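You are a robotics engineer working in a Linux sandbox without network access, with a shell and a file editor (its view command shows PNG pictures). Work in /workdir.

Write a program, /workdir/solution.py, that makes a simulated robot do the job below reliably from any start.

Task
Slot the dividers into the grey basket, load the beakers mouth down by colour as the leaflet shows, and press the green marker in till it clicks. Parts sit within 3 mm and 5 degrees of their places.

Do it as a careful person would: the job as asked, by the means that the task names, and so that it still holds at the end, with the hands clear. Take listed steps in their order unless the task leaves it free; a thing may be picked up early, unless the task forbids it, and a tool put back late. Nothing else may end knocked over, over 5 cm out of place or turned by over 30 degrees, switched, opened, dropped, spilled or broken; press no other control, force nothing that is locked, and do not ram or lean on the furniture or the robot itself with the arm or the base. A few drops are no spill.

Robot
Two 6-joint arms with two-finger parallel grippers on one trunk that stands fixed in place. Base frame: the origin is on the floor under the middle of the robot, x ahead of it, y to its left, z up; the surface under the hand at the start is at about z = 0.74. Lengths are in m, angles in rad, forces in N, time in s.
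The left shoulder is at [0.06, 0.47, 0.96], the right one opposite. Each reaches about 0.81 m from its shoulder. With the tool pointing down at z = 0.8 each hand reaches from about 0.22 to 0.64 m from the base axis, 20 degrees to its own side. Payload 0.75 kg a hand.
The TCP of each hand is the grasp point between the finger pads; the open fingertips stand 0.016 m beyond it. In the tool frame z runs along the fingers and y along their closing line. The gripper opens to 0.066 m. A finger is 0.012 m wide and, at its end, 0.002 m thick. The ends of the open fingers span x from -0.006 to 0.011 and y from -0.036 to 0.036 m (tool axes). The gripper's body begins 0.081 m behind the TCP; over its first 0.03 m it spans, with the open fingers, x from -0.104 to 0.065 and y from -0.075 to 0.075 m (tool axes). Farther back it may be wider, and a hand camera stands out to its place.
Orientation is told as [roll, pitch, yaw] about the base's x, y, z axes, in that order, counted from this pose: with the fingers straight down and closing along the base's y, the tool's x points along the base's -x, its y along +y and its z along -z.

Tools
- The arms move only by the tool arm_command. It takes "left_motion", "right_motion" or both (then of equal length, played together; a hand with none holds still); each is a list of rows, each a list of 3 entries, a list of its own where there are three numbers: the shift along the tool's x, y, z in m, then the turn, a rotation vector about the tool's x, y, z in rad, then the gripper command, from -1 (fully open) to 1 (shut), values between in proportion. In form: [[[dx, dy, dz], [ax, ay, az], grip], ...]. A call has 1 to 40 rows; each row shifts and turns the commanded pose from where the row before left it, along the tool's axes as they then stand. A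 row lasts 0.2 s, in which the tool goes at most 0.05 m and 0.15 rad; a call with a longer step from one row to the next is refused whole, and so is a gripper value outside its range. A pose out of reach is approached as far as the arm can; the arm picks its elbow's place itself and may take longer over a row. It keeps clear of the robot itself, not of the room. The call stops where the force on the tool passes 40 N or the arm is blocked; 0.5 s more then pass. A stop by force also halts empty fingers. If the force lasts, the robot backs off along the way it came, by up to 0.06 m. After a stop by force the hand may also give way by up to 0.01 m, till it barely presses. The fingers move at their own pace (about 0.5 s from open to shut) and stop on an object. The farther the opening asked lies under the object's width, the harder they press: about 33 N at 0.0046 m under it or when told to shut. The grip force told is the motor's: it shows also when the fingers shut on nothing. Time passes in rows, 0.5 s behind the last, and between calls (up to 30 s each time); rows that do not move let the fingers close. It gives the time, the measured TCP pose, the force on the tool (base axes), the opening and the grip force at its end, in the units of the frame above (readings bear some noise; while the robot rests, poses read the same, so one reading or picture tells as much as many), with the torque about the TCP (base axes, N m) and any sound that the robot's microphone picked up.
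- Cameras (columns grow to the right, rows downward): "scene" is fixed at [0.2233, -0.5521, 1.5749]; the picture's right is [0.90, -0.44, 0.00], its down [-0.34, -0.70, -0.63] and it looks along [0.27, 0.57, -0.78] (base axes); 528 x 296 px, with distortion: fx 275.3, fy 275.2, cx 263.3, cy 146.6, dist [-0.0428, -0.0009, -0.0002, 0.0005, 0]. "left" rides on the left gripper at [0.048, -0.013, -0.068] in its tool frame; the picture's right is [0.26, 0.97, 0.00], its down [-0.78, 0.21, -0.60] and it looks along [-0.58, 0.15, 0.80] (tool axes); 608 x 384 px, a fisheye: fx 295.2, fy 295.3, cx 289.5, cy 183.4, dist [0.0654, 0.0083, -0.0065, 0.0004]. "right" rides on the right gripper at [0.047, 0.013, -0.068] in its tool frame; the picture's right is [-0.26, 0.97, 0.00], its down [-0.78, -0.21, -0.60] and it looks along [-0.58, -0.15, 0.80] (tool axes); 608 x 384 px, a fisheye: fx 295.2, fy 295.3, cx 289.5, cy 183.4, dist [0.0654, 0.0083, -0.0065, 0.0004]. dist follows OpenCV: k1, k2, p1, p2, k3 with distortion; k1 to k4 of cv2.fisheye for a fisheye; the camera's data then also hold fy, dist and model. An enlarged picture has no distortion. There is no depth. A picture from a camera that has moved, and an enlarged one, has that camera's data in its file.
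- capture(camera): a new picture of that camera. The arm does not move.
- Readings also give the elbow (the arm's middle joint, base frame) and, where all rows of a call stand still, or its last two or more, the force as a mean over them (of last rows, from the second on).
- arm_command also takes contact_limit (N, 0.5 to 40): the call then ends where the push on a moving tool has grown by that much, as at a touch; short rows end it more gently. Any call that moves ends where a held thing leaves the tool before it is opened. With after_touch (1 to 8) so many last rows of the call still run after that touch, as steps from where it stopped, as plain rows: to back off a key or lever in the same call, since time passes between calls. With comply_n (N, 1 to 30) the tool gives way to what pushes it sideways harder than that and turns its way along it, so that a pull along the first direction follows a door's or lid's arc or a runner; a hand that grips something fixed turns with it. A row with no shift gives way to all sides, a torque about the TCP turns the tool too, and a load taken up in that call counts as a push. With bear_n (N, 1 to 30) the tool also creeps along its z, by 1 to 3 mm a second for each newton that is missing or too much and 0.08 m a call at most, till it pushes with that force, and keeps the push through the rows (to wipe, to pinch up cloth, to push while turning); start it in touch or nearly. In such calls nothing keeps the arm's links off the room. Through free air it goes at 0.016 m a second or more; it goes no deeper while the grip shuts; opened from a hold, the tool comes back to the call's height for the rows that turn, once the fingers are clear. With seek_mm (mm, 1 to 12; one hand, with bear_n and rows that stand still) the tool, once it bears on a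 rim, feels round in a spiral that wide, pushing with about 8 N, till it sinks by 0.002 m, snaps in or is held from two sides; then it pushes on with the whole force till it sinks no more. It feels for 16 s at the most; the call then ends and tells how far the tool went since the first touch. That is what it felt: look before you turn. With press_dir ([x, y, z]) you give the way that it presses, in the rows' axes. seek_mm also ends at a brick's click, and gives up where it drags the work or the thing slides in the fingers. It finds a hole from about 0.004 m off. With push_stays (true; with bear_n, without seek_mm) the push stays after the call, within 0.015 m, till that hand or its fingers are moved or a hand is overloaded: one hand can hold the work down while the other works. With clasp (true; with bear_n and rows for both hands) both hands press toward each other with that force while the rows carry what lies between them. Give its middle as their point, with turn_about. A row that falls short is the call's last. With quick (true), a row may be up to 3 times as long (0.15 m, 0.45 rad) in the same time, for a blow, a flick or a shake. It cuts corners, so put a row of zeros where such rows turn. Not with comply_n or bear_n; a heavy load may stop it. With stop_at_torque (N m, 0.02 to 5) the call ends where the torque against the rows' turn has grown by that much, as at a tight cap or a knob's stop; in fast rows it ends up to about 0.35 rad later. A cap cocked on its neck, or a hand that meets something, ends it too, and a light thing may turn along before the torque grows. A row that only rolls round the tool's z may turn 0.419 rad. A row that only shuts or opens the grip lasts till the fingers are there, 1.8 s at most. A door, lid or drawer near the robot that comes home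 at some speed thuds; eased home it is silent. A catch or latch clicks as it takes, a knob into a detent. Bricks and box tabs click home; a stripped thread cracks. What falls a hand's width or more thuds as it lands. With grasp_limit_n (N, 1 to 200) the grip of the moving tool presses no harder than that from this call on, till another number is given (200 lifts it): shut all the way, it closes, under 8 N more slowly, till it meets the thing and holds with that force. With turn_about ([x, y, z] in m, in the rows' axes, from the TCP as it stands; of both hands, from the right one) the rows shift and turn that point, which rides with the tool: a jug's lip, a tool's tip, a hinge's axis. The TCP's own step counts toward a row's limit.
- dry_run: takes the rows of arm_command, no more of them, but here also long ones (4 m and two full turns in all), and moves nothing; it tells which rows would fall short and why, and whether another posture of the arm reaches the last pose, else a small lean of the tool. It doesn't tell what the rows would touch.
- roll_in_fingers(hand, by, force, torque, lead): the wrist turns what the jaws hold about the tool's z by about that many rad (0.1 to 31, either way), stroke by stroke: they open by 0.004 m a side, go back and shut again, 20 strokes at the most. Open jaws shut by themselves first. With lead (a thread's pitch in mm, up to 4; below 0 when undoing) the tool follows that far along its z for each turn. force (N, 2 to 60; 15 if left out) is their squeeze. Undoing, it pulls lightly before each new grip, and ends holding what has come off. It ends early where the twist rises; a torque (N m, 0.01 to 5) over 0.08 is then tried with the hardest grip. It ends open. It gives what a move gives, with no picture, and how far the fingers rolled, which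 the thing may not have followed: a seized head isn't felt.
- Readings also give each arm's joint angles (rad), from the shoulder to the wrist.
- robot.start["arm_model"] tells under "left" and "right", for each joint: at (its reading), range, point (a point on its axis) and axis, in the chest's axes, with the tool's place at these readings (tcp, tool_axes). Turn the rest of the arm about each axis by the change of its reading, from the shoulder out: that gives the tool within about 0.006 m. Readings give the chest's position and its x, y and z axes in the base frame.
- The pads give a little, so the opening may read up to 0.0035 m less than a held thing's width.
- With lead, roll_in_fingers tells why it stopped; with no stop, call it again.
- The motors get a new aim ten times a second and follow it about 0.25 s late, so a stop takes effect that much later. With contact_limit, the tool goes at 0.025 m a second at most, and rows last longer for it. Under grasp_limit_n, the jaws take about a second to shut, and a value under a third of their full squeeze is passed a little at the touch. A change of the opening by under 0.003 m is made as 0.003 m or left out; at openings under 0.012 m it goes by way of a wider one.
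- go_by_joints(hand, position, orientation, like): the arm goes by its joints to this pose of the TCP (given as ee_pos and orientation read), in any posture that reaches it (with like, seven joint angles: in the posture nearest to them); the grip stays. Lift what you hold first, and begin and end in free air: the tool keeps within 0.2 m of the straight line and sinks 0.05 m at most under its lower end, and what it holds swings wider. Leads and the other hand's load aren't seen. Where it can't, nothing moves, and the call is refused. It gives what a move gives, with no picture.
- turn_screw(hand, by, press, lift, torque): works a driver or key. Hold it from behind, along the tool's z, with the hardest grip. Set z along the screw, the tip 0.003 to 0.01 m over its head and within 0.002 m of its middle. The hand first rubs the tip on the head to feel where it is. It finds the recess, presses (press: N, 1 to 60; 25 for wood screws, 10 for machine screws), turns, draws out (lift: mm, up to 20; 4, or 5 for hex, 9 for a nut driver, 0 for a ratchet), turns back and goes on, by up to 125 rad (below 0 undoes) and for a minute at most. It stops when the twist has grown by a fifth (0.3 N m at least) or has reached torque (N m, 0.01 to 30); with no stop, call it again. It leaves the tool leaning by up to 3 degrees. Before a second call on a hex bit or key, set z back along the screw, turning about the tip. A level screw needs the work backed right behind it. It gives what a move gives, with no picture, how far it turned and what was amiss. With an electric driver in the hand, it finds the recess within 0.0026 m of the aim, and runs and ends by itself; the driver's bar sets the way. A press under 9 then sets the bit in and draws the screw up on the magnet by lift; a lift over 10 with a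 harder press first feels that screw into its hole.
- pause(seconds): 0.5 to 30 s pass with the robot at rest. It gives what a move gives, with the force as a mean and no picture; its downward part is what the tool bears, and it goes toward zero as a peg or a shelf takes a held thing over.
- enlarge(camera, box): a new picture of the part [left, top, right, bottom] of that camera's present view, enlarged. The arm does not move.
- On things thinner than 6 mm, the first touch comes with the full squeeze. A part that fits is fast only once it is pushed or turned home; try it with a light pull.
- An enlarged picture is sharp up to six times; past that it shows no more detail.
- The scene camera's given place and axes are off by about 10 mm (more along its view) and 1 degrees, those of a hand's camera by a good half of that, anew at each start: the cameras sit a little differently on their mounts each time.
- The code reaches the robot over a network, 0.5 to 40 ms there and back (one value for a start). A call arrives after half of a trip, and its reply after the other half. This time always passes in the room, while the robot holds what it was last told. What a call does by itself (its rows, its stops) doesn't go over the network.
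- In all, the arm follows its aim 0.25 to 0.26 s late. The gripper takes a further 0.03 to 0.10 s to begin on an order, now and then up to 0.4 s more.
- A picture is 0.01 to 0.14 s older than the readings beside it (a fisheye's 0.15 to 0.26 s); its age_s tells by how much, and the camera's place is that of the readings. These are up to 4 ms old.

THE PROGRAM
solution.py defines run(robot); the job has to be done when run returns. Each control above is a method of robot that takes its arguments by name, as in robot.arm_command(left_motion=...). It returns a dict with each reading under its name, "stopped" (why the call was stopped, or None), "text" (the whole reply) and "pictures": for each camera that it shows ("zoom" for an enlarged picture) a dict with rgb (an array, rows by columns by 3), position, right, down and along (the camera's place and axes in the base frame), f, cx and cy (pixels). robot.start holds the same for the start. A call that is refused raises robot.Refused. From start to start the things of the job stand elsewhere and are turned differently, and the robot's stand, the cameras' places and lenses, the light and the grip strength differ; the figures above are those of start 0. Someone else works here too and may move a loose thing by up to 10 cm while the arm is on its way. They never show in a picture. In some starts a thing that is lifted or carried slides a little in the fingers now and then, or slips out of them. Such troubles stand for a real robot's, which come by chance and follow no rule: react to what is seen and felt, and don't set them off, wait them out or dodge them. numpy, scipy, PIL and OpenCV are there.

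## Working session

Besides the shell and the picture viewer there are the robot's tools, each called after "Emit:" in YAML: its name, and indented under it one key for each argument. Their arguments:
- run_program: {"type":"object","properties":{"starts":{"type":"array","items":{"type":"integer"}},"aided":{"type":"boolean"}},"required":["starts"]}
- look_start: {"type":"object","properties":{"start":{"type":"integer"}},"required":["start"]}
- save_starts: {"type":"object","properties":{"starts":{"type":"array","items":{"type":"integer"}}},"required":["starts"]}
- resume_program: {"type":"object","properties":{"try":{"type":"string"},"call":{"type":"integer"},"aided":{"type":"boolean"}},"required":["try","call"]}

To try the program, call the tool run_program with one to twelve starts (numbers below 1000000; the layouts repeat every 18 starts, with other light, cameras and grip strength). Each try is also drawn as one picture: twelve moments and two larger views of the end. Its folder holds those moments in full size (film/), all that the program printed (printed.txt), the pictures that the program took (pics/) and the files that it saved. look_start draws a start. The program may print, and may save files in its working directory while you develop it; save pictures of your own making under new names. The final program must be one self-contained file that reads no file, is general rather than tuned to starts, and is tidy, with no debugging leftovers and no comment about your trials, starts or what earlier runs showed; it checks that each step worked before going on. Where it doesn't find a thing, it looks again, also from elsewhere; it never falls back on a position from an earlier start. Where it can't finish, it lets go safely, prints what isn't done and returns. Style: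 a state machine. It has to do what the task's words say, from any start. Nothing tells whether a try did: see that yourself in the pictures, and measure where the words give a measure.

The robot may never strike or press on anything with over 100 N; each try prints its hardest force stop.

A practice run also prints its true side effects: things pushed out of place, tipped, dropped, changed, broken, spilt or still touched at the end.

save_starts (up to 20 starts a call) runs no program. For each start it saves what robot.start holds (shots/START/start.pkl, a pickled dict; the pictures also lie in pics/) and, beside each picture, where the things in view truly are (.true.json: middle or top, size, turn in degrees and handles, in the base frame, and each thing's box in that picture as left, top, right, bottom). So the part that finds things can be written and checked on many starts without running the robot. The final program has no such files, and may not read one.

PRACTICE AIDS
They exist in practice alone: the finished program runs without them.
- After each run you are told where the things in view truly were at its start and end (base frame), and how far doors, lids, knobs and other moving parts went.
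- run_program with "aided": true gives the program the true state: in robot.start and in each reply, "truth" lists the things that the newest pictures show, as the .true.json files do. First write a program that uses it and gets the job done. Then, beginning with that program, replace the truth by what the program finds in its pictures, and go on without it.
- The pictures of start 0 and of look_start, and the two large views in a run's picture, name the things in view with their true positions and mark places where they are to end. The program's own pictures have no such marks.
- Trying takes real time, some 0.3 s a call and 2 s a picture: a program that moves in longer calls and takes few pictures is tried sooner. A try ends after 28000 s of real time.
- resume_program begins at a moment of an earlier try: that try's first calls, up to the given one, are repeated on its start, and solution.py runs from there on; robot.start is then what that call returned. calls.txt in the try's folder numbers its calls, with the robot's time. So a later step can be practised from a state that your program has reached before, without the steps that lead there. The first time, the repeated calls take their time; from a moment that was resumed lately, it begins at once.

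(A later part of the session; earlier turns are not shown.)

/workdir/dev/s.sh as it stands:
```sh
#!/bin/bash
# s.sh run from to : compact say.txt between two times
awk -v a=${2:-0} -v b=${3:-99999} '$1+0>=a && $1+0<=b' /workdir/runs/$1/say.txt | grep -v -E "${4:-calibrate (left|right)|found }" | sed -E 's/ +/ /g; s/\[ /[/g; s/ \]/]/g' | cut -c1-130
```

Emit:
run_program:
  starts: [66,67,68,69,70,71,72,73,74,75,76,77]
  aided: true

```text
start 66: the program ran to its end; ended at 1335 s after 991 calls; force stops 0; side effects: none; picture: runs/024_start66/film.png
truly, at the start (base frame, m): grey beaker basket middle [0.409, 0.058, 0.766], turned -90.0 degrees; long black divider middle [0.446, 0.386, 0.768], turned -122.0 degrees; short white divider middle [0.49, 0.359, 0.768], turned 58.0 degrees; long black divider middle [0.534, 0.331, 0.768], turned -122.0 degrees; short white divider middle [0.578, 0.304, 0.768], turned 58.0 degrees; blue beaker middle [0.319, -0.137, 0.784], turned 78.0 degrees; blue beaker middle [0.435, -0.24, 0.784], turned 105.0 degrees; blue beaker middle [0.53, -0.364, 0.784], turned 87.0 degrees; yellow beaker middle [0.283, -0.243, 0.784], turned 91.0 degrees; yellow beaker middle [0.445, -0.336, 0.784], turned 90.0 degrees; yellow beaker middle [0.517, -0.152, 0.784], turned 92.0 degrees; red beaker middle [0.333, -0.354, 0.784], turned 102.0 degrees; red beaker middle [0.433, -0.124, 0.784], turned 82.0 degrees; red beaker middle [0.546, -0.234, 0.784], turned 93.0 degrees; green marker middle [0.331, 0.291, 0.756], turned -104.0 degrees; marker block middle [0.331, 0.291, 0.747], turned -104.0 degrees
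truly, at the end (base frame, m): grey beaker basket middle [0.41, 0.055, 0.766], turned -89.0 degrees; long black divider middle [0.458, 0.056, 0.768], turned 91.0 degrees; short white divider middle [0.423, 0.093, 0.768], turned 1.0 degrees; long black divider middle [0.388, 0.055, 0.768], turned 91.0 degrees; short white divider middle [0.424, 0.018, 0.768], turned 1.0 degrees; blue beaker middle [0.493, 0.055, 0.79], turned 78.0 degrees; blue beaker middle [0.493, -0.018, 0.79], turned 144.0 degrees; blue beaker middle [0.493, 0.131, 0.79], turned 156.0 degrees; yellow beaker middle [0.422, 0.13, 0.79], turned 115.0 degrees; yellow beaker middle [0.423, -0.02, 0.79], turned 113.0 degrees; yellow beaker middle [0.423, 0.056, 0.79], turned 114.0 degrees; red beaker middle [0.353, -0.02, 0.79], turned 124.0 degrees; red beaker middle [0.353, 0.056, 0.79], turned 94.0 degrees; red beaker middle [0.351, 0.129, 0.79], turned 140.0 degrees; green marker middle [0.3, 0.054, 0.795], turned -92.0 degrees; steel baffle middle [0.465, 0.631, 0.749], turned -90.0 degrees
pick: the blue beaker has left the right hand

start 67: the program ran to its end; ended at 1779 s after 1292 calls; force stops 0; side effects: none; picture: runs/024_start67/film.png
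truly, at the start (base frame, m): grey beaker basket middle [0.517, 0.223, 0.766], turned -91.0 degrees; long black divider middle [0.398, 0.499, 0.768], turned -89.0 degrees; short white divider middle [0.45, 0.5, 0.768], turned 91.0 degrees; long black divider middle [0.502, 0.501, 0.768], turned -89.0 degrees; short white divider middle [0.554, 0.502, 0.768], turned 91.0 degrees; blue beaker middle [0.4, 0.041, 0.784], turned 104.0 degrees; blue beaker middle [0.474, -0.108, 0.784], turned 79.0 degrees; blue beaker middle [0.594, -0.229, 0.784], turned 101.0 degrees; yellow beaker middle [0.362, -0.101, 0.784], turned 72.0 degrees; yellow beaker middle [0.467, -0.192, 0.784], turned 81.0 degrees; yellow beaker middle [0.574, 0.003, 0.784], turned 111.0 degrees; red beaker middle [0.352, -0.218, 0.784], turned 98.0 degrees; red beaker middle [0.482, -0.023, 0.784], turned 84.0 degrees; red beaker middle [0.617, -0.094, 0.784], turned 85.0 degrees; green marker middle [0.295, 0.349, 0.756], turned -101.0 degrees; marker block middle [0.295, 0.349, 0.747], turned -101.0 degrees
truly, at the end (base frame, m): grey beaker basket middle [0.523, 0.221, 0.766], turned -92.0 degrees; long black divider middle [0.501, 0.222, 0.768], turned 88.0 degrees; short white divider middle [0.534, 0.184, 0.768], turned -2.0 degrees; long black divider middle [0.571, 0.22, 0.768], turned 88.0 degrees; short white divider middle [0.536, 0.258, 0.768], turned -2.0 degrees; blue beaker middle [0.604, 0.143, 0.79], turned 115.0 degrees; blue beaker middle [0.607, 0.294, 0.79], turned 125.0 degrees; blue beaker middle [0.606, 0.219, 0.79], turned 178.0 degrees; yellow beaker middle [0.533, 0.146, 0.79], turned 91.0 degrees; yellow beaker middle [0.538, 0.296, 0.79], turned 146.0 degrees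; yellow beaker middle [0.536, 0.22, 0.79], turned 154.0 degrees; red beaker middle [0.468, 0.298, 0.79], turned 140.0 degrees; red beaker middle [0.463, 0.147, 0.79], turned 95.0 degrees; red beaker middle [0.466, 0.223, 0.79], turned 131.0 degrees; green marker middle [0.413, 0.225, 0.795], turned -102.0 degrees; divider stand middle [0.476, 0.5, 0.75], turned -89.0 degrees
pick: the red beaker has left the right hand
pick: the red beaker has left the right hand

start 68: the program ran to its end; ended at 1570 s after 1155 calls; force stops 0; side effects: none; picture: runs/024_start68/film.png
truly, at the start (base frame, m): grey beaker basket middle [0.504, -0.025, 0.766], turned -76.0 degrees; long black divider middle [0.424, 0.298, 0.768], turned -108.0 degrees; short white divider middle [0.474, 0.282, 0.768], turned 72.0 degrees; long black divider middle [0.523, 0.267, 0.768], turned -108.0 degrees; short white divider middle [0.573, 0.251, 0.768], turned 72.0 degrees; blue beaker middle [0.315, -0.222, 0.784], turned 85.0 degrees; blue beaker middle [0.491, -0.332, 0.784], turned 91.0 degrees; blue beaker middle [0.636, -0.464, 0.784], turned 98.0 degrees; yellow beaker middle [0.378, -0.308, 0.784], turned 84.0 degrees; yellow beaker middle [0.493, -0.427, 0.784], turned 57.0 degrees; yellow beaker middle [0.576, -0.263, 0.784], turned 77.0 degrees; red beaker middle [0.361, -0.466, 0.784], turned 120.0 degrees; red beaker middle [0.491, -0.242, 0.784], turned 104.0 degrees; red beaker middle [0.656, -0.298, 0.784], turned 91.0 degrees; green marker middle [0.296, 0.084, 0.756], turned -97.0 degrees; marker block middle [0.296, 0.084, 0.747], turned -97.0 degrees
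truly, at the end (base frame, m): grey beaker basket middle [0.455, 0.025, 0.766], turned -94.0 degrees; long black divider middle [0.434, 0.027, 0.768], turned -94.0 degrees; short white divider middle [0.471, 0.061, 0.768], turned 176.0 degrees; long black divider middle [0.503, 0.022, 0.768], turned -94.0 degrees; short white divider middle [0.466, -0.013, 0.768], turned 176.0 degrees; blue beaker middle [0.544, 0.093, 0.79], turned 140.0 degrees; blue beaker middle [0.534, -0.055, 0.79], turned 117.0 degrees; blue beaker middle [0.539, 0.019, 0.79], turned 141.0 degrees; yellow beaker middle [0.463, -0.051, 0.79], turned 101.0 degrees; yellow beaker middle [0.474, 0.098, 0.79], turned 119.0 degrees; yellow beaker middle [0.468, 0.024, 0.79], turned 100.0 degrees; red beaker middle [0.393, -0.046, 0.79], turned 160.0 degrees; red beaker middle [0.398, 0.03, 0.79], turned 131.0 degrees; red beaker middle [0.404, 0.104, 0.79], turned 140.0 degrees; green marker middle [0.346, 0.033, 0.795], turned -69.0 degrees; steel baffle middle [0.515, 0.531, 0.749], turned -90.0 degrees
set: the blue beaker has left the left hand
set: the blue beaker has left the left hand

start 69: the program ran to its end; ended at 1669 s after 1253 calls; force stops 0; side effects: none; picture: runs/024_start69/film.png
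truly, at the start (base frame, m): grey beaker basket middle [0.532, 0.062, 0.766], turned 22.0 degrees; long black divider middle [0.521, 0.358, 0.768], turned -89.0 degrees; short white divider middle [0.573, 0.359, 0.768], turned 91.0 degrees; long black divider middle [0.625, 0.359, 0.768], turned -89.0 degrees; short white divider middle [0.677, 0.36, 0.768], turned 91.0 degrees; blue beaker middle [0.407, -0.158, 0.784], turned 61.0 degrees; blue beaker middle [0.501, -0.249, 0.784], turned 93.0 degrees; blue beaker middle [0.653, -0.324, 0.784], turned 86.0 degrees; yellow beaker middle [0.41, -0.261, 0.784], turned 85.0 degrees; yellow beaker middle [0.549, -0.355, 0.784], turned 83.0 degrees; yellow beaker middle [0.647, -0.173, 0.784], turned 92.0 degrees; red beaker middle [0.449, -0.381, 0.784], turned 65.0 degrees; red beaker middle [0.505, -0.153, 0.784], turned 82.0 degrees; red beaker middle [0.631, -0.247, 0.784], turned 90.0 degrees; green marker middle [0.373, 0.268, 0.756], turned -109.0 degrees; marker block middle [0.373, 0.268, 0.747], turned -109.0 degrees
truly, at the end (base frame, m): grey beaker basket middle [0.464, 0.093, 0.766], turned 0.0 degrees; long black divider middle [0.464, 0.141, 0.768], turned 0.0 degrees; short white divider middle [0.427, 0.106, 0.768], turned 89.0 degrees; long black divider middle [0.464, 0.071, 0.768], turned 0.0 degrees; short white divider middle [0.501, 0.106, 0.768], turned 90.0 degrees; blue beaker middle [0.465, 0.174, 0.79], turned 93.0 degrees; blue beaker middle [0.54, 0.175, 0.79], turned 149.0 degrees; blue beaker middle [0.389, 0.176, 0.79], turned 141.0 degrees; yellow beaker middle [0.539, 0.104, 0.79], turned 119.0 degrees; yellow beaker middle [0.389, 0.105, 0.79], turned 127.0 degrees; yellow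 beaker middle [0.464, 0.105, 0.79], turned 159.0 degrees; red beaker middle [0.389, 0.036, 0.79], turned 109.0 degrees; red beaker middle [0.464, 0.035, 0.79], turned 93.0 degrees; red beaker middle [0.539, 0.034, 0.79], turned 113.0 degrees; green marker middle [0.463, -0.018, 0.795], turned -18.0 degrees; marker block middle [0.372, 0.268, 0.747], turned -109.0 degrees

start 70: the program ran to its end; ended at 1261 s after 910 calls; force stops 0; side effects: none; picture: runs/024_start70/film.png
truly, at the start (base frame, m): grey beaker basket middle [0.467, 0.033, 0.766], turned -88.0 degrees; long black divider middle [0.45, 0.316, 0.768], turned -83.0 degrees; short white divider middle [0.502, 0.322, 0.768], turned 97.0 degrees; long black divider middle [0.554, 0.329, 0.768], turned -83.0 degrees; short white divider middle [0.605, 0.335, 0.768], turned 97.0 degrees; blue beaker middle [0.287, -0.149, 0.784], turned 112.0 degrees; blue beaker middle [0.414, -0.287, 0.784], turned 96.0 degrees; blue beaker middle [0.627, -0.371, 0.784], turned 81.0 degrees; yellow beaker middle [0.33, -0.282, 0.784], turned 76.0 degrees; yellow beaker middle [0.5, -0.421, 0.784], turned 113.0 degrees; yellow beaker middle [0.527, -0.148, 0.784], turned 79.0 degrees; red beaker middle [0.325, -0.388, 0.784], turned 122.0 degrees; red beaker middle [0.399, -0.19, 0.784], turned 86.0 degrees; red beaker middle [0.501, -0.266, 0.784], turned 91.0 degrees; green marker middle [0.336, 0.219, 0.756], turned -116.0 degrees; marker block middle [0.336, 0.219, 0.747], turned -116.0 degrees
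truly, at the end (base frame, m): grey beaker basket middle [0.455, 0.044, 0.766], turned -89.0 degrees; long black divider middle [0.433, 0.044, 0.768], turned -89.0 degrees; short white divider middle [0.468, 0.082, 0.768], turned -179.0 degrees; long black divider middle [0.503, 0.045, 0.768], turned -89.0 degrees; short white divider middle [0.469, 0.007, 0.768], turned -179.0 degrees; blue beaker middle [0.538, 0.046, 0.79], turned 112.0 degrees; blue beaker middle [0.537, 0.121, 0.79], turned 175.0 degrees; blue beaker middle [0.54, -0.031, 0.79], turned 116.0 degrees; yellow beaker middle [0.468, 0.119, 0.79], turned 128.0 degrees; yellow beaker middle [0.469, -0.03, 0.79], turned 148.0 degrees; yellow beaker middle [0.469, 0.045, 0.79], turned 113.0 degrees; red beaker middle [0.399, -0.031, 0.79], turned 149.0 degrees; red beaker middle [0.399, 0.044, 0.79], turned 108.0 degrees; red beaker middle [0.398, 0.119, 0.79], turned 178.0 degrees; green marker middle [0.345, 0.043, 0.795], turned -105.0 degrees; black filter handle middle [0.3, 0.65, 0.765], turned -90.0 degrees

start 71: the program ran to its end; ended at 1186 s after 881 calls; force stops 0; side effects: none; picture: runs/024_start71/film.png
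truly, at the start (base frame, m): grey beaker basket middle [0.392, 0.024, 0.766], turned -3.0 degrees; long black divider middle [0.407, 0.28, 0.768], turned -53.0 degrees; short white divider middle [0.448, 0.312, 0.768], turned 127.0 degrees; long black divider middle [0.49, 0.343, 0.768], turned -53.0 degrees; short white divider middle [0.531, 0.375, 0.768], turned 127.0 degrees; blue beaker middle [0.302, -0.149, 0.784], turned 91.0 degrees; blue beaker middle [0.42, -0.235, 0.784], turned 101.0 degrees; blue beaker middle [0.531, -0.368, 0.784], turned 85.0 degrees; yellow beaker middle [0.313, -0.257, 0.784], turned 98.0 degrees; yellow beaker middle [0.445, -0.346, 0.784], turned 68.0 degrees; yellow beaker middle [0.584, -0.142, 0.784], turned 59.0 degrees; red beaker middle [0.336, -0.372, 0.784], turned 98.0 degrees; red beaker middle [0.445, -0.151, 0.784], turned 88.0 degrees; red beaker middle [0.56, -0.275, 0.784], turned 119.0 degrees; green marker middle [0.283, 0.202, 0.756], turned -66.0 degrees; marker block middle [0.283, 0.202, 0.747], turned -66.0 degrees
truly, at the end (base frame, m): grey beaker basket middle [0.393, 0.028, 0.766], turned -3.0 degrees; long black divider middle [0.395, 0.076, 0.768], turned -3.0 degrees; short white divider middle [0.432, 0.039, 0.768], turned 87.0 degrees; long black divider middle [0.392, 0.006, 0.768], turned -3.0 degrees; short white divider middle [0.357, 0.042, 0.768], turned 87.0 degrees; blue beaker middle [0.472, 0.106, 0.79], turned 122.0 degrees; blue beaker middle [0.321, 0.114, 0.79], turned 133.0 degrees; blue beaker middle [0.397, 0.112, 0.79], turned 161.0 degrees; yellow beaker middle [0.319, 0.044, 0.79], turned 106.0 degrees; yellow beaker middle [0.394, 0.042, 0.79], turned 99.0 degrees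; yellow beaker middle [0.469, 0.038, 0.79], turned 79.0 degrees; red beaker middle [0.316, -0.025, 0.79], turned 129.0 degrees; red beaker middle [0.391, -0.029, 0.79], turned 97.0 degrees; red beaker middle [0.466, -0.032, 0.79], turned 139.0 degrees; green marker middle [0.388, -0.082, 0.795], turned 10.0 degrees; steel baffle middle [0.465, 0.631, 0.749], turned -90.0 degrees

start 72: the program ran to its end; ended at 1514 s after 1111 calls; force stops 0; side effects: none; picture: runs/024_start72/film.png
truly, at the start (base frame, m): grey beaker basket middle [0.461, 0.056, 0.766], turned -72.0 degrees; long black divider middle [0.462, 0.364, 0.768], turned -78.0 degrees; short white divider middle [0.512, 0.375, 0.768], turned 102.0 degrees; long black divider middle [0.563, 0.387, 0.768], turned -78.0 degrees; short white divider middle [0.614, 0.398, 0.768], turned 102.0 degrees; blue beaker middle [0.329, -0.161, 0.784], turned 108.0 degrees; blue beaker middle [0.449, -0.258, 0.784], turned 92.0 degrees; blue beaker middle [0.608, -0.335, 0.784], turned 83.0 degrees; yellow beaker middle [0.31, -0.247, 0.784], turned 84.0 degrees; yellow beaker middle [0.465, -0.342, 0.784], turned 103.0 degrees; yellow beaker middle [0.584, -0.146, 0.784], turned 106.0 degrees; red beaker middle [0.322, -0.337, 0.784], turned 83.0 degrees; red beaker middle [0.418, -0.144, 0.784], turned 76.0 degrees; red beaker middle [0.576, -0.235, 0.784], turned 90.0 degrees; green marker middle [0.349, 0.337, 0.756], turned -118.0 degrees; marker block middle [0.349, 0.337, 0.747], turned -118.0 degrees
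truly, at the end (base frame, m): grey beaker basket middle [0.442, 0.066, 0.766], turned -72.0 degrees; long black divider middle [0.421, 0.059, 0.768], turned -72.0 degrees; short white divider middle [0.443, 0.106, 0.768], turned -162.0 degrees; long black divider middle [0.488, 0.081, 0.768], turned -72.0 degrees; short white divider middle [0.466, 0.035, 0.768], turned -162.0 degrees; blue beaker middle [0.521, 0.091, 0.79], turned 126.0 degrees; blue beaker middle [0.497, 0.163, 0.79], turned 143.0 degrees; blue beaker middle [0.544, 0.02, 0.79], turned 122.0 degrees; yellow beaker middle [0.432, 0.142, 0.79], turned 137.0 degrees; yellow beaker middle [0.477, -0.002, 0.79], turned 131.0 degrees; yellow beaker middle [0.455, 0.07, 0.79], turned 124.0 degrees; red beaker middle [0.411, -0.023, 0.79], turned 112.0 degrees; red beaker middle [0.388, 0.049, 0.79], turned 94.0 degrees; red beaker middle [0.365, 0.12, 0.79], turned 131.0 degrees; green marker middle [0.337, 0.032, 0.794], turned -113.0 degrees; marker block middle [0.349, 0.337, 0.747], turned -118.0 degrees

start 73: the program ran to its end; ended at 1442 s after 1046 calls; force stops 0; side effects: none; picture: runs/024_start73/film.png
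truly, at the start (base frame, m): grey beaker basket middle [0.478, 0.018, 0.766], turned 82.0 degrees; long black divider middle [0.454, 0.346, 0.768], turned -97.0 degrees; short white divider middle [0.506, 0.34, 0.768], turned 83.0 degrees; long black divider middle [0.558, 0.334, 0.768], turned -97.0 degrees; short white divider middle [0.609, 0.328, 0.768], turned 83.0 degrees; blue beaker middle [0.39, -0.197, 0.784], turned 83.0 degrees; blue beaker middle [0.54, -0.295, 0.784], turned 101.0 degrees; blue beaker middle [0.728, -0.345, 0.784], turned 103.0 degrees; yellow beaker middle [0.421, -0.283, 0.784], turned 116.0 degrees; yellow beaker middle [0.571, -0.39, 0.784], turned 109.0 degrees; yellow beaker middle [0.633, -0.209, 0.784], turned 65.0 degrees; red beaker middle [0.39, -0.381, 0.784], turned 93.0 degrees; red beaker middle [0.536, -0.174, 0.784], turned 68.0 degrees; red beaker middle [0.631, -0.293, 0.784], turned 94.0 degrees; green marker middle [0.352, 0.251, 0.756], turned -51.0 degrees; marker block middle [0.352, 0.251, 0.747], turned -51.0 degrees
truly, at the end (base frame, m): grey beaker basket middle [0.449, 0.047, 0.766], turned 98.0 degrees; long black divider middle [0.402, 0.041, 0.768], turned -82.0 degrees; short white divider middle [0.432, 0.083, 0.768], turned -172.0 degrees; long black divider middle [0.471, 0.05, 0.768], turned -82.0 degrees; short white divider middle [0.441, 0.008, 0.768], turned -172.0 degrees; blue beaker middle [0.378, -0.038, 0.79], turned 91.0 degrees; blue beaker middle [0.367, 0.035, 0.79], turned 142.0 degrees; blue beaker middle [0.358, 0.111, 0.79], turned 167.0 degrees; yellow beaker middle [0.447, -0.028, 0.79], turned 124.0 degrees; yellow beaker middle [0.438, 0.046, 0.79], turned 151.0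 degrees; yellow beaker middle [0.427, 0.12, 0.79], turned 84.0 degrees; red beaker middle [0.496, 0.13, 0.79], turned -170.0 degrees; red beaker middle [0.516, -0.018, 0.79], turned 75.0 degrees; red beaker middle [0.506, 0.054, 0.79], turned 79.0 degrees; green marker middle [0.561, 0.069, 0.801], turned 168.0 degrees; divider stand middle [0.531, 0.338, 0.75], turned -97.0 degrees
press: the marker has not clicked
not done: a green marker is not in its place

start 74: the program ran to its end; ended at 1494 s after 1081 calls; force stops 0; side effects: none; picture: runs/024_start74/film.png
truly, at the start (base frame, m): grey beaker basket middle [0.463, 0.072, 0.766], turned -12.0 degrees; long black divider middle [0.468, 0.375, 0.768], turned -98.0 degrees; short white divider middle [0.519, 0.368, 0.768], turned 82.0 degrees; long black divider middle [0.571, 0.361, 0.768], turned -98.0 degrees; short white divider middle [0.622, 0.354, 0.768], turned 82.0 degrees; blue beaker middle [0.324, -0.151, 0.784], turned 68.0 degrees; blue beaker middle [0.463, -0.245, 0.784], turned 58.0 degrees; blue beaker middle [0.668, -0.354, 0.784], turned 114.0 degrees; yellow beaker middle [0.343, -0.236, 0.784], turned 84.0 degrees; yellow beaker middle [0.484, -0.375, 0.784], turned 100.0 degrees; yellow beaker middle [0.578, -0.131, 0.784], turned 84.0 degrees; red beaker middle [0.346, -0.371, 0.784], turned 122.0 degrees; red beaker middle [0.444, -0.152, 0.784], turned 89.0 degrees; red beaker middle [0.562, -0.271, 0.784], turned 112.0 degrees; green marker middle [0.365, 0.322, 0.756], turned -79.0 degrees; marker block middle [0.365, 0.322, 0.747], turned -79.0 degrees
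truly, at the end (base frame, m): grey beaker basket middle [0.464, 0.07, 0.766], turned -12.0 degrees; long black divider middle [0.473, 0.117, 0.768], turned -12.0 degrees; short white divider middle [0.43, 0.09, 0.768], turned 78.0 degrees; long black divider middle [0.459, 0.048, 0.768], turned -12.0 degrees; short white divider middle [0.503, 0.075, 0.768], turned 78.0 degrees; blue beaker middle [0.554, 0.135, 0.79], turned 102.0 degrees; blue beaker middle [0.481, 0.15, 0.79], turned 132.0 degrees; blue beaker middle [0.407, 0.166, 0.79], turned 170.0 degrees; yellow beaker middle [0.541, 0.066, 0.79], turned 95.0 degrees; yellow beaker middle [0.394, 0.097, 0.79], turned 122.0 degrees; yellow beaker middle [0.466, 0.082, 0.79], turned 106.0 degrees; red beaker middle [0.38, 0.028, 0.79], turned 144.0 degrees; red beaker middle [0.453, 0.013, 0.79], turned 100.0 degrees; red beaker middle [0.527, -0.002, 0.79], turned 134.0 degrees; green marker middle [0.441, -0.038, 0.795], turned 22.0 degrees; black filter handle middle [0.35, 0.7, 0.765], turned -90.0 degrees

start 75: the program ran to its end; ended at 1812 s after 1309 calls; force stops 0; side effects: none; picture: runs/024_start75/film.png
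truly, at the start (base frame, m): grey beaker basket middle [0.482, 0.007, 0.766], turned 54.0 degrees; long black divider middle [0.454, 0.299, 0.768], turned -72.0 degrees; short white divider middle [0.503, 0.315, 0.768], turned 108.0 degrees; long black divider middle [0.553, 0.331, 0.768], turned -72.0 degrees; short white divider middle [0.602, 0.347, 0.768], turned 108.0 degrees; blue beaker middle [0.394, -0.22, 0.784], turned 100.0 degrees; blue beaker middle [0.499, -0.283, 0.784], turned 103.0 degrees; blue beaker middle [0.566, -0.375, 0.784], turned 103.0 degrees; yellow beaker middle [0.367, -0.303, 0.784], turned 89.0 degrees; yellow beaker middle [0.483, -0.415, 0.784], turned 86.0 degrees; yellow beaker middle [0.605, -0.206, 0.784], turned 94.0 degrees; red beaker middle [0.341, -0.426, 0.784], turned 78.0 degrees; red beaker middle [0.481, -0.205, 0.784], turned 90.0 degrees; red beaker middle [0.593, -0.291, 0.784], turned 95.0 degrees; green marker middle [0.295, 0.247, 0.756], turned -102.0 degrees; marker block middle [0.295, 0.247, 0.747], turned -102.0 degrees
truly, at the end (base frame, m): grey beaker basket middle [0.421, 0.081, 0.766], turned 62.0 degrees; long black divider middle [0.441, 0.07, 0.768], turned 62.0 degrees; short white divider middle [0.427, 0.12, 0.768], turned 152.0 degrees; long black divider middle [0.379, 0.103, 0.768], turned -118.0 degrees; short white divider middle [0.392, 0.054, 0.768], turned 152.0 degrees; blue beaker middle [0.313, 0.054, 0.79], turned 133.0 degrees; blue beaker middle [0.382, 0.185, 0.79], turned 165.0 degrees; blue beaker middle [0.347, 0.118, 0.79], turned 154.0 degrees; yellow beaker middle [0.444, 0.153, 0.79], turned 140.0 degrees; yellow beaker middle [0.409, 0.087, 0.79], turned 68.0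 degrees; yellow beaker middle [0.375, 0.021, 0.79], turned 167.0 degrees; red beaker middle [0.507, 0.121, 0.79], turned 173.0 degrees; red beaker middle [0.438, -0.013, 0.79], turned 73.0 degrees; red beaker middle [0.473, 0.055, 0.79], turned 147.0 degrees; green marker middle [0.516, 0.029, 0.801], turned 74.0 degrees; black filter handle middle [0.35, 0.65, 0.765], turned -90.0 degrees
pick: the right hand has missed the basket
set: the red beaker has left the right hand
pick: the right arm was stopped on its way
pick: the right arm was stopped on its way
press: the marker has not clicked
not done: a green marker is not in its place

start 76: the program ran to its end; ended at 1515 s after 1142 calls; force stops 0; side effects: none; picture: runs/024_start76/film.png
truly, at the start (base frame, m): grey beaker basket middle [0.509, 0.138, 0.766], turned 172.0 degrees; long black divider middle [0.457, 0.449, 0.768], turned -80.0 degrees; short white divider middle [0.508, 0.458, 0.768], turned 100.0 degrees; long black divider middle [0.559, 0.467, 0.768], turned -80.0 degrees; short white divider middle [0.611, 0.477, 0.768], turned 100.0 degrees; blue beaker middle [0.378, -0.052, 0.784], turned 108.0 degrees; blue beaker middle [0.481, -0.139, 0.784], turned 90.0 degrees; blue beaker middle [0.693, -0.144, 0.784], turned 90.0 degrees; yellow beaker middle [0.311, -0.16, 0.784], turned 102.0 degrees; yellow beaker middle [0.508, -0.252, 0.784], turned 65.0 degrees; yellow beaker middle [0.575, -0.059, 0.784], turned 98.0 degrees; red beaker middle [0.393, -0.27, 0.784], turned 113.0 degrees; red beaker middle [0.478, -0.062, 0.784], turned 86.0 degrees; red beaker middle [0.59, -0.143, 0.784], turned 101.0 degrees; green marker middle [0.319, 0.339, 0.756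], turned -105.0 degrees; marker block middle [0.319, 0.339, 0.747], turned -105.0 degrees
truly, at the end (base frame, m): grey beaker basket middle [0.51, 0.138, 0.766], turned 172.0 degrees; long black divider middle [0.513, 0.161, 0.768], turned -8.0 degrees; short white divider middle [0.471, 0.13, 0.768], turned 82.0 degrees; long black divider middle [0.504, 0.091, 0.768], turned -8.0 degrees; short white divider middle [0.546, 0.121, 0.768], turned 82.0 degrees; blue beaker middle [0.572, 0.047, 0.79], turned 123.0 degrees; blue beaker middle [0.425, 0.065, 0.79], turned 115.0 degrees; blue beaker middle [0.499, 0.056, 0.79], turned 116.0 degrees; yellow beaker middle [0.583, 0.116, 0.79], turned 139.0 degrees; yellow beaker middle [0.51, 0.126, 0.79], turned 114.0 degrees; yellow beaker middle [0.434, 0.136, 0.79], turned 147.0 degrees; red beaker middle [0.517, 0.195, 0.79], turned 140.0 degrees; red beaker middle [0.592, 0.186, 0.79], turned 112.0 degrees; red beaker middle [0.444, 0.204, 0.79], turned 139.0 degrees; green marker middle [0.524, 0.247, 0.795], turned -157.0 degrees; marker block middle [0.319, 0.339, 0.747], turned -105.0 degrees

start 77: the program ran to its end; ended at 1544 s after 1089 calls; force stops 0; side effects: none; picture: runs/024_start77/film.png
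truly, at the start (base frame, m): grey beaker basket middle [0.499, 0.048, 0.766], turned -171.0 degrees; long black divider middle [0.494, 0.383, 0.768], turned -112.0 degrees; short white divider middle [0.542, 0.363, 0.768], turned 68.0 degrees; long black divider middle [0.59, 0.344, 0.768], turned -112.0 degrees; short white divider middle [0.638, 0.324, 0.768], turned 68.0 degrees; blue beaker middle [0.366, -0.167, 0.784], turned 83.0 degrees; blue beaker middle [0.471, -0.238, 0.784], turned 87.0 degrees; blue beaker middle [0.584, -0.379, 0.784], turned 70.0 degrees; yellow beaker middle [0.338, -0.253, 0.784], turned 76.0 degrees; yellow beaker middle [0.465, -0.377, 0.784], turned 84.0 degrees; yellow beaker middle [0.571, -0.167, 0.784], turned 90.0 degrees; red beaker middle [0.386, -0.352, 0.784], turned 82.0 degrees; red beaker middle [0.467, -0.155, 0.784], turned 116.0 degrees; red beaker middle [0.683, -0.249, 0.784], turned 105.0 degrees; green marker middle [0.307, 0.18, 0.756], turned -94.0 degrees; marker block middle [0.307, 0.18, 0.747], turned -94.0 degrees
truly, at the end (base frame, m): grey beaker basket middle [0.471, 0.078, 0.766], turned -172.0 degrees; long black divider middle [0.468, 0.1, 0.768], turned -171.0 degrees; short white divider middle [0.436, 0.059, 0.768], turned -81.0 degrees; long black divider middle [0.478, 0.03, 0.768], turned -172.0 degrees; short white divider middle [0.509, 0.071, 0.768], turned -82.0 degrees; blue beaker middle [0.408, -0.015, 0.79], turned 73.0 degrees; blue beaker middle [0.483, -0.003, 0.79], turned 95.0 degrees; blue beaker middle [0.557, 0.008, 0.79], turned 146.0 degrees; yellow beaker middle [0.546, 0.075, 0.79], turned 130.0 degrees; yellow beaker middle [0.472, 0.066, 0.79], turned 160.0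 degrees; yellow beaker middle [0.398, 0.055, 0.79], turned 121.0 degrees; red beaker middle [0.537, 0.145, 0.79], turned 144.0 degrees; red beaker middle [0.464, 0.135, 0.79], turned 165.0 degrees; red beaker middle [0.388, 0.125, 0.79], turned 168.0 degrees; green marker middle [0.455, 0.187, 0.794], turned -97.0 degrees; black filter handle middle [0.35, 0.7, 0.765], turned -90.0 degrees
set: the blue beaker has left the right hand
set: the red beaker has left the left hand
```

```bash
cd /workdir; python3 dev/sum.py 024 | cut -c1-900
```

```text
024_start66  SC@129 KL0=0.0 KL0x3=0.0 WL3=0.0 WL0=0.0 bR14 <555 blue beaker has left right hand> SC@567 bR14=1.0 ^bR0=1.2! bL3=1.5 bL23=1.1 ^yR0=0.7! yL3=0.2 yR6=0.2 yR17=1.4 rR0=1.2 rR9=1.5 rR26=0.9 IN@1191 ML0=0.0 IN@1300 FI@1330 1335.2 TRUTH 0.2 0.4 0.4 0.7 1.4*3 0.4 0.8 1.3 0.7 2.0 1.6 1.0/3 1335.2 wall 857

024_start67  SC@132 KL-3=0.0 KL-3=0.0 WL-3x2=0.0 WL0x2=0.0 ~bR6 bL9=0.6 ~bR0 bL3=0.2 bL17=1.3 ~yR0 yL0=0.6 yL32 (975 gone yellow) ~yR17 yL0=1.0 yL17=0.3 ~rR26 <1170 red beaker has left right hand> SC@1183 ~rR0 rL0=2.5! rL0=0.2 ~rR29 <1385 red beaker has left right hand> SC@1399 ~rR29 rL0=0.5 rL20 SC@1547 rL20=1.1 IN@1635 ML0=0.0 IN@1745 FI@1774 1778.9 TRUTH 0.7 0.2 1.2 1.3 1.8 0.9 0.7 0.8 0.5 0.6 0.7 0.0 1.1 0.5/2 1778.9 wall 1090

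024_start68  SC@145 BL0 KL23=0.0 KL3=5.5! KL6=0.0 WL20=0.0 WL3=0.0 ^bR0=1.8! bL14 <626 blue beaker has left left hand> bR29=2.1! bL26=2.4! bL26=2.0 bR14=1.5 bL14 (878 thud ) <878 blue beaker has left left hand> SC@885 bL14=5.0! bL17=1.9 ^yR9=1.2! yL0=1.6 yR17 (1144 gone yellow) yR17=0.3 yR3=0.4 rR9=1.0 rR0=0.3 rR23=1.4 IN@1402 ML0=0.0 IN@1533 FI@1565 1570.3 TRUTH 0.4 1.1 0.7 0.7 1.4 1.2 1.6 1.2 0.1 0.4 0.7 1.0 0.2 0.9/2 1570.3 wall 1029

024_start69  SC@128 BL0 KL11x2=0.0 KL0=0.0 WL9=0.0 WL0=0.0 BL0 ^bR11=3.2! bL0=1.0 ^bR9=2.1! bL0=1.0 ^bR9=3.1! bL0=1.0 ^yR9=0.7! yL9=2.2 yR34=1.9 yR23=2.2! yL0=1.1 rR32=1.1 rR20=2.3! rL6=1.3 rR9=1.1 IN@1382 yL9=1.2 IN@1456 yL0=0.7 IN@1515 ML-17x2=0.0 IN@1642 FI@1664 1669.1 TRUTH 0.0 0.0 0.5 0.5 0.0 2.2 1.4 1.0 1.0 2.0 0.0 1.0 2.0 1.5/2 1669.1 wall 1050

024_start70  SC@157 BR0 KL14=0.0 KL0=0.0 WL14=0.0 WL0=0.0 ~bR0 bL9=0.6 bR20=1.5 bL23=1.0 ~yR0 yL0=0.7 yR9=0.4 yR23=1.2 rR0=0.7 rR11=1.8 rR29=2.0 IN@1109 ML0=0.0 IN@1224 FI@1256 1260.5 TRUTH 0.2 0.4 0.4 0.7 0.6 0.6 1.6 1.3 1.3 0.8 1.6 1.4 1.0 1.0/4 1260.5 wall 818

024_start71  SC@149 KL0x2=0.0 KL0=0.0 WL0=0.0 WL0=0.0 bL23=3.0! bL0=1.6 bR26=1.4 bR17=1.5 yR20=0.9 yR11=1.5 yR3=0.4 rR9=1.0 rR0=0.7 rR0=0.5 IN@1004 ML-20x2=0.0 IN@1154 FI@1181 1185.5 TRUTH 0.5 0.2 0.9 1.2 1.7 1.2 1.0 0.9 1.1 1.0 0.9 1.0 1.4 0.9/2 1185.5 wall 788

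024_start72  SC@144 BL0 KL3x2=0.0 KL0=0.0 WL9=0.0 WL0=0.0 ~bR0 bL6=0.2 bR32=1.6 bL29=3.3! bL9=3.0! bL9=1.2 ~yR0 yL9=0.9 yR14=0.7 yR26=2.6! yL0=1.2 rR3=0.8 rR11=1.7 rR23=2.5! rL0=0.6 IN@1379 ML0=0.0 IN@1483 FI@1509 1514.2 TRUTH 0.4 0.2 0.6 0.4 0.8 0.7 0.3 1.0 0.6 0.9 0.5 0.6 0.1 0.6 1514.2 wall 961

024_start73  SC@133 BR0 KL17=0.0 KL0=0.0 WL14=0.0 WL0=0.0 BL0 bR6=0.7 bR0=1.3 bR26=1.7 ^yR17=1.9! yL3=0.7 yR6=3.4! yR6=1.4 yR14=2.0 ~rR0 rL32=0.6 rR17=1.8 rR34=2.4! rL11=1.6 IN@1211 ML-23 <1378 marker has not clicked> IN@1391 (1410 gone green) ML-32 (1427 gone green) SC@1427 FI@1437 1442.4 TRUTH 0.9 0.2 1.3 0.3 1.1 0.5 2.1 1.2 2.0 1.4 1.3 1.1 1.3 9.8/40 1442.4 wall 930

024_start74  SC@172 KL3=0.0 KL0=0.0 WL6=0.0 WL-3=0.0 ~bR0 (506 gone blue) ~bR0 bL6=1.0 ^bR11=1.2! bL0=0.2 bL26=0.8 ~yR0 yL14=2.0 yR29=1.9 yR23=2.0 rR23=1.7 rR14=1.4 rR6=1.8 IN@1169 yL0=1.2 IN@1250 ML-20=0.0 IN@1383 rR23=2.2 IN@1461 FI@1489 1494.0 TRUTH 1.0 0.6 0.4 0.5 1.2 1.2 0.9 1.5 1.0 1.5 2.2 1.5 1.6 0.7 1494.0 wall 987

024_start75  SC@134 BR0 <194 right hand has missed basket> KL-11=0.0 KL0=0.0 WL0=0.0 WL0x2=0.0 BL0 ^bR6=1.2! bL0=0.9 bR6=0.9 bR20=2.3! bL0=1.3 ~yR0 yL6=0.8 yR6=2.7! yL0=0.5 yR9=0.7 ~rR0 <1120 red beaker has left right hand> SC@1130 ~rR46 <1163 right arm was stopped on its way> ~rR40 <1192 right arm was stopped on its way> ~rR-57 rL23=0.3 rR9=1.1 rR26 (1409 gone green)=1.8 IN@1439 ML-17 <1754 marker has not clicked> IN@1765 FI@1806 1811.7 TRUTH 0.7 0.9 0.2 0.1 0.6 2.1 1.5 0.7 0.5 0.8 2.1 1.8 0.7 6.8/9 1811.7 wall 1134

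024_start76  SC@127 KL6=0.0 KL0=0.0 WL11=0.0 WL0=0.0 bL26=0.2 bR37=0.4 bR20=1.8 ~yR0 yL3=7.9! yL3=2.0 yL29=1.7 yR37=1.0 ~rR0 rL0=0.3 ~rR14 rL0=2.7! rL0=1.2 rL29=1.4 IN@1252 bL0=4.5! bL0=1.0 IN@1377 ML0=0.0 IN@1483 FI@1510 1515.4 TRUTH 0.9 1.2 0.3 1.3 1.8 0.6 1.5 1.4 2.0 0.4 2.0 1.1 0.9 1.4/3 1515.4 wall 963

024_start77  SC@159 BL0 KL11=0.0 KL0=0.0 WL11=0.0 WL0=0.0 bR32=1.1 bR17=0.9 bR3 <662 blue beaker has left right hand> SC@674 bR3=0.8 ~yR0 yL14=1.3 ~yR0 yL3=1.0 yR14=1.8 ~rR0 rL0 (1064 gone red) ~rR0 rL0=1.2 rL17=2.3! rL6 <1243 red beaker has left left hand> rL11=0.9 rR32=2.3! rL0=1.3 IN@1410 ML0=0.0 IN@1512 FI@1539 1544.1 TRUTH 0.6 0.2 1.0 1.1 1.8 1.3 0.5 1.2 1.2 0.6 0.4 1.1 1.3 0.9 1544.1 wall 961
```

```bash
cd /workdir; for s in 73 75; do t=$(grep "move .* green marker" runs/024_start$s/say.txt | head -1 | awk '{print $1}'); dev/s.sh 024_start$s $t 3000 "sight|settle|basket (left|right) 0.[7-9]" | cut -c1-110 | head -64; echo; done
```

```text
1233.3 CHOOSE
1233.3 move left green marker from [351.66 248.67 754.] to [553.91 59.83 792.] final tilt -0.40
1233.3 PICK
1251.4 gap 20.5 [0.15 0.76 0.32 -0.82 -0.34 7.07]
1252.9 INSERT
1268.6 basket left 0.00 0 [0. 0. 0. 0. 0. 0.]
1270.9 held left 0.85 120 [0.63 0.42 1.5 13.57 1.57 -0.]
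1276.0 basket left 0.00 0 [0. 0. 0. 0. 0. 0.]
1278.2 held left 0.76 121 [-0. 0.01 0. 2.76 1.02 0.]
1283.3 held left 0.63 108 [-0.01 -0. -0.02 1.47 -2.42 0.]
1283.3 in [-0.51 1.37 -4.81 5.62 7.62 0.58] [-0.28 1.46 4.78]
1287.8 PRESS
1308.6 socket 0.92 199 [-0.35 -0.75 4.52]
1319.8 push 6 [-1.56 -3.48 -1.06 -22.2 22.82 5.8] [9.2, -8.1, 12.8]
1321.3 push 10 [-0.43 -5.86 -0.72 -44.27 32.5 21.44] [-3.1, 0.0, 13.4]
1325.8 basket left 0.45 39 [-2.89 -0.94 -0.61 -0.16 -1. 14.73]
1328.2 socket 0.92 193 [0.51 -2.16 5.14]
1337.2 push 6 [-1.63 -1.33 -0.89 -20.72 24.95 11.67] [6.1, -7.3, 12.1]
1338.7 push 10 [-0.64 -4.91 -0.1 -42.04 36.99 20.86] [-0.4, -2.4, 16.6]
1340.2 push 14 [-0.49 -7.31 0.54 -70.42 45.03 31.68] [-2.1, -2.0, 16.6]
1344.8 basket left 0.68 52 [-0.72 -0.75 -0.21 0.17 -1.99 -0.68]
1345.9 socket 0.78 137 [1.58 -1.63 6.44]
1356.0 push 6 [-0.64 -1.77 -0.33 -20.77 21.46 11.57] [3.0, -5.2, 13.2]
1357.5 push 10 [-0.55 -5.73 0.4 -47.96 31.19 24.6] [4.8, -5.7, 16.1]
1362.0 socket 0.46 89 [0.54 -1.22 5.74]
1363.2 socket 0.85 72 [1.29 0.26 8.9]
1370.0 push 6 [0.54 -1.36 1.34 -24.11 15.09 13.37] [1.7, -3.6, 13.2]
1371.5 push 10 [0.59 -1.94 1.69 -35.65 25.57 20.2] [1.9, -6.2, 18.9]
1373.0 push 14 [-0.09 -5.43 2.51 -70.5 37.1 38.25] [-8.1, 0.5, 18.7]
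1377.6 socket 0.04 9 [0.11 -0.02 -0.02]
1378.8 socket 0.11 7 [0.06 0.07 -1.28]
1378.8 TROUBLE the marker has not clicked
1378.8 RECOVER
1391.4 socket 0.07 3 [0.02 0.02 -1.17]
1391.4 CHOOSE
1391.4 INSPECT
1394.7 socket 0.13 16 [-0.16 0.07 1.01]
1394.7 found green marker [584.97 53.31 754.]
1410.0 gone green marker [584.97 53.31 754.]
1410.0 socket 0.53 66 [1.1 0.9 11.07]
1410.0 found green marker [584.3 96.14 754.]
1413.6 CHOOSE
1413.6 move left green marker from [584.3 96.14 754.] to [554.4 59.15 792.] final tilt -0.55
1413.6 PICK
1427.7 gone green marker [584.3 96.14 754.]
1427.7 socket 0.12 15 [0.24 0.33 9.13]
1427.7 CHOOSE
1427.7 SCAN
1437.8 socket 0.07 9 [0.05 0.12 3.65]
1437.8 found green marker [579.28 55.18 754.]
1437.8 CHOOSE
1437.8 FINISH
1442.4 TRUTH 0.9 0.2 1.3 0.3 1.1 0.5 2.1 1.2 2.0 1.4 1.3 1.1 1.3 9.8/40
1442.4 wall 930

1467.3 CHOOSE
1467.3 move left green marker from [294.12 250.53 754.] to [518.57 26.85 792.] final tilt -0.30
1467.3 PICK
1488.0 gap 20.9 [1.11 -0.07 -0.3 -4.63 -1.22 2.45]
1489.5 INSERT
1509.3 held left 0.93 136 [-0.13 0.29 0.62 2.81 3.32 0.]
1514.9 held left 0.97 154 [-0.1 -0.03 0.72 -0.62 -2.47 0.]
1523.6 held left 0.84 140 [-0.01 0.01 0.08 -2.04 -3.79 0.]
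1523.6 in [0.06 0.92 -5.21 8.51 4.46 2.3] [-0.32 0.8 5.29]
1528.3 PRESS
1552.1 socket 0.86 159 [-0.02 0.4 5.61]
1557.8 push 6 [1.53 -0.65 -0.04 1.65 -10.02 1.38] [1.5, 0.0, 10.0]
1559.3 push 10 [1.94 -1.11 0.26 -1.56 -11.51 0.75] [3.6, -4.1, 14.9]
1560.8 push 14 [2.29 -1.51 0.39 0.45 -21.01 -3.55] [-1.2, 1.4, 17.3]
1562.4 push 18 [2.45 -1.58 0.6 -2.15 -25.22 -5.78] [-2.3, 3.2, 19.7]
1563.9 push 22 [2.68 -1.3 0.75 -4.22 -39.27 -6.86] [-7.1, 7.0, 25.0]
1568.5 socket 0.86 167 [-1.08 1.09 5.16]
1579.7 push 6 [0.36 0.41 -0.72 6.59 -2.43 0.64] [7.5, -6.5, 10.3]
1581.2 push 10 [1.62 -0.85 -0.41 3.12 -8.29 -8.46] [4.3, -2.9, 12.0]
1582.8 push 14 [2.4 -1.57 -0.16 5.6 -20.51 -9.21] [3.2, -2.1, 16.0]
1584.3 push 18 [2.56 -1.55 -0.05 2.81 -24.74 -6.48] [0.1, 0.5, 18.6]
1585.8 push 22 [2.76 -1.74 0.26 -0.77 -30.63 -10.82] [-1.4, 2.7, 20.8]
1587.3 push 26 [2.83 -1.9 0.39 -6.33 -41.28 -12.21] [-3.8, 4.1, 25.5]
1591.9 socket 0.88 180 [-1.36 1.39 5.73]
1603.6 push 6 [0.39 0.1 0.14 5.07 -1.39 -1.84] [5.6, -5.8, 11.4]
1605.1 push 10 [1.55 -1.05 0.26 8.37 -7.02 -4.03] [9.0, -8.1, 15.8]
1606.7 push 14 [3.29 -2.32 0.59 1.45 -17.99 -5.43] [4.2, -1.9, 16.1]
1608.2 push 18 [3.37 -2.34 0.8 -3.83 -22.85 -8.33] [-1.9, 3.4, 18.7]
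1609.7 push 22 [3.51 -2.46 0.92 -8.23 -31.79 -12.55] [-1.9, 4.1, 21.3]
1611.2 push 26 [3.51 -2.33 1.15 -13.52 -43.8 -13.72] [-5.9, 8.8, 26.9]
1612.7 push 30 [3.38 -2.36 1.27 -13.95 -48.21 -15.42] [-3.4, 5.7, 34.8]
1617.3 socket 0.82 167 [-1.1 1.42 5.81]
1630.5 push 6 [0.49 -0.22 -1.08 6.1 0.27 0.26] [8.7, -7.5, 10.0]
1632.0 push 10 [1.62 -1.09 -0.65 4.56 -9.36 -2.83] [4.2, -2.2, 11.5]
1633.6 push 14 [3.12 -2.65 -0.13 -2.94 -17.61 -3.67] [3.1, -1.5, 14.9]
1635.1 push 18 [3.19 -2.39 0.01 -1.58 -27.96 -4.13] [-2.6, 5.0, 19.2]
1636.6 push 22 [3.66 -2.06 -0.08 -4.24 -32.17 -4.39] [-3.1, 4.3, 23.6]
1638.1 push 26 [3.64 -1.74 0.04 -11.02 -43.12 -9.15] [-7.6, 8.5, 26.4]
1639.7 push 30 [3.68 -1.15 0.16 -13.84 -50.88 -6.14] [-8.3, 10.6, 30.1]
1641.2 push 34 [3.67 -0.88 0.18 -13.57 -55.81 -5.62] [-9.1, 8.7, 34.9]
1645.7 socket 0.87 179 [-1.64 1.54 5.89]
1659.2 push 6 [0.73 -0.07 -0.49 5.78 -4.09 -6.27] [7.9, -6.4, 11.3]
1660.8 push 10 [1.13 -0.58 -0.39 5.3 -4.93 -8.23] [3.5, -2.3, 14.1]
1662.3 push 14 [1.74 -1.31 -0.06 10.55 -12.9 -11.69] [9.0, -8.1, 19.5]
1663.8 push 18 [2.34 -1.94 0.06 5.71 -20.51 -11.07] [1.6, -0.4, 19.2]
1665.3 push 22 [2.47 -1.93 0.19 3. -28.3 -9.94] [0.9, 0.2, 23.1]
1666.8 push 26 [2.45 -2. 0.29 -4.93 -33.83 -13.54] [-0.3, 3.0, 26.0]
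1668.3 push 30 [2.42 -1.97 0.23 -5.57 -44. -15.7] [-3.3, 6.3, 29.0]
1669.8 push 34 [2.39 -1.95 0.34 -8.32 -48.23 -14.] [-0.7, 2.6, 35.8]
1674.4 socket 0.84 170 [-1.54 1.76 6.74]
1684.0 push 6 [0.97 -1.73 0.26 -1.13 -5.76 -1.81] [1.1, -0.3, 8.2]
1685.5 push 10 [1.23 -2.09 0.58 1.87 -10.03 -3.4] [1.7, -1.8, 13.6]
1687.0 push 14 [1.44 -2.26 0.8 -0.17 -16.94 -7.13] [5.8, -2.9, 17.1]
1688.6 push 18 [1.94 -1.95 1.21 -3.71 -22.83 -12.45] [-1.8, 3.3, 20.1]
1690.1 push 22 [2.44 -1.6 1.45 -3.2 -34.85 -16.01] [-2.7, 6.1, 23.2]
1691.6 push 26 [2.61 -1.67 1.66 -5.85 -39.09 -16.26] [-3.6, 6.3, 25.3]
1693.1 push 30 [2.65 -1.59 1.77 -5.5 -41.8 -11.84] [-4.7, 9.0, 29.9]
1694.6 push 34 [2.79 -1.7 1.58 -14.9 -49.9 -17.61] [-5.5, 8.0, 30.8]
1699.4 socket 0.85 177 [-1.48 1.36 5.65]
1710.8 push 6 [0.96 0.14 -0.73 4.59 -5.78 -3.42] [4.0, -3.3, 11.4]
1712.3 push 10 [1.36 -0.36 -0.52 4.12 -6.62 -5.38] [4.1, -3.5, 13.3]
1713.9 push 14 [2.03 -1.45 -0.31 0.36 -12.53 -5.56] [8.7, -6.3, 19.2]
1715.4 push 18 [2.7 -1.95 -0.17 3.52 -23.89 -10.31] [-0.7, 3.7, 18.2]
1716.9 push 22 [2.72 -1.98 -0.05 -1.25 -31.48 -11.8] [-1.9, 1.7, 22.9]
```

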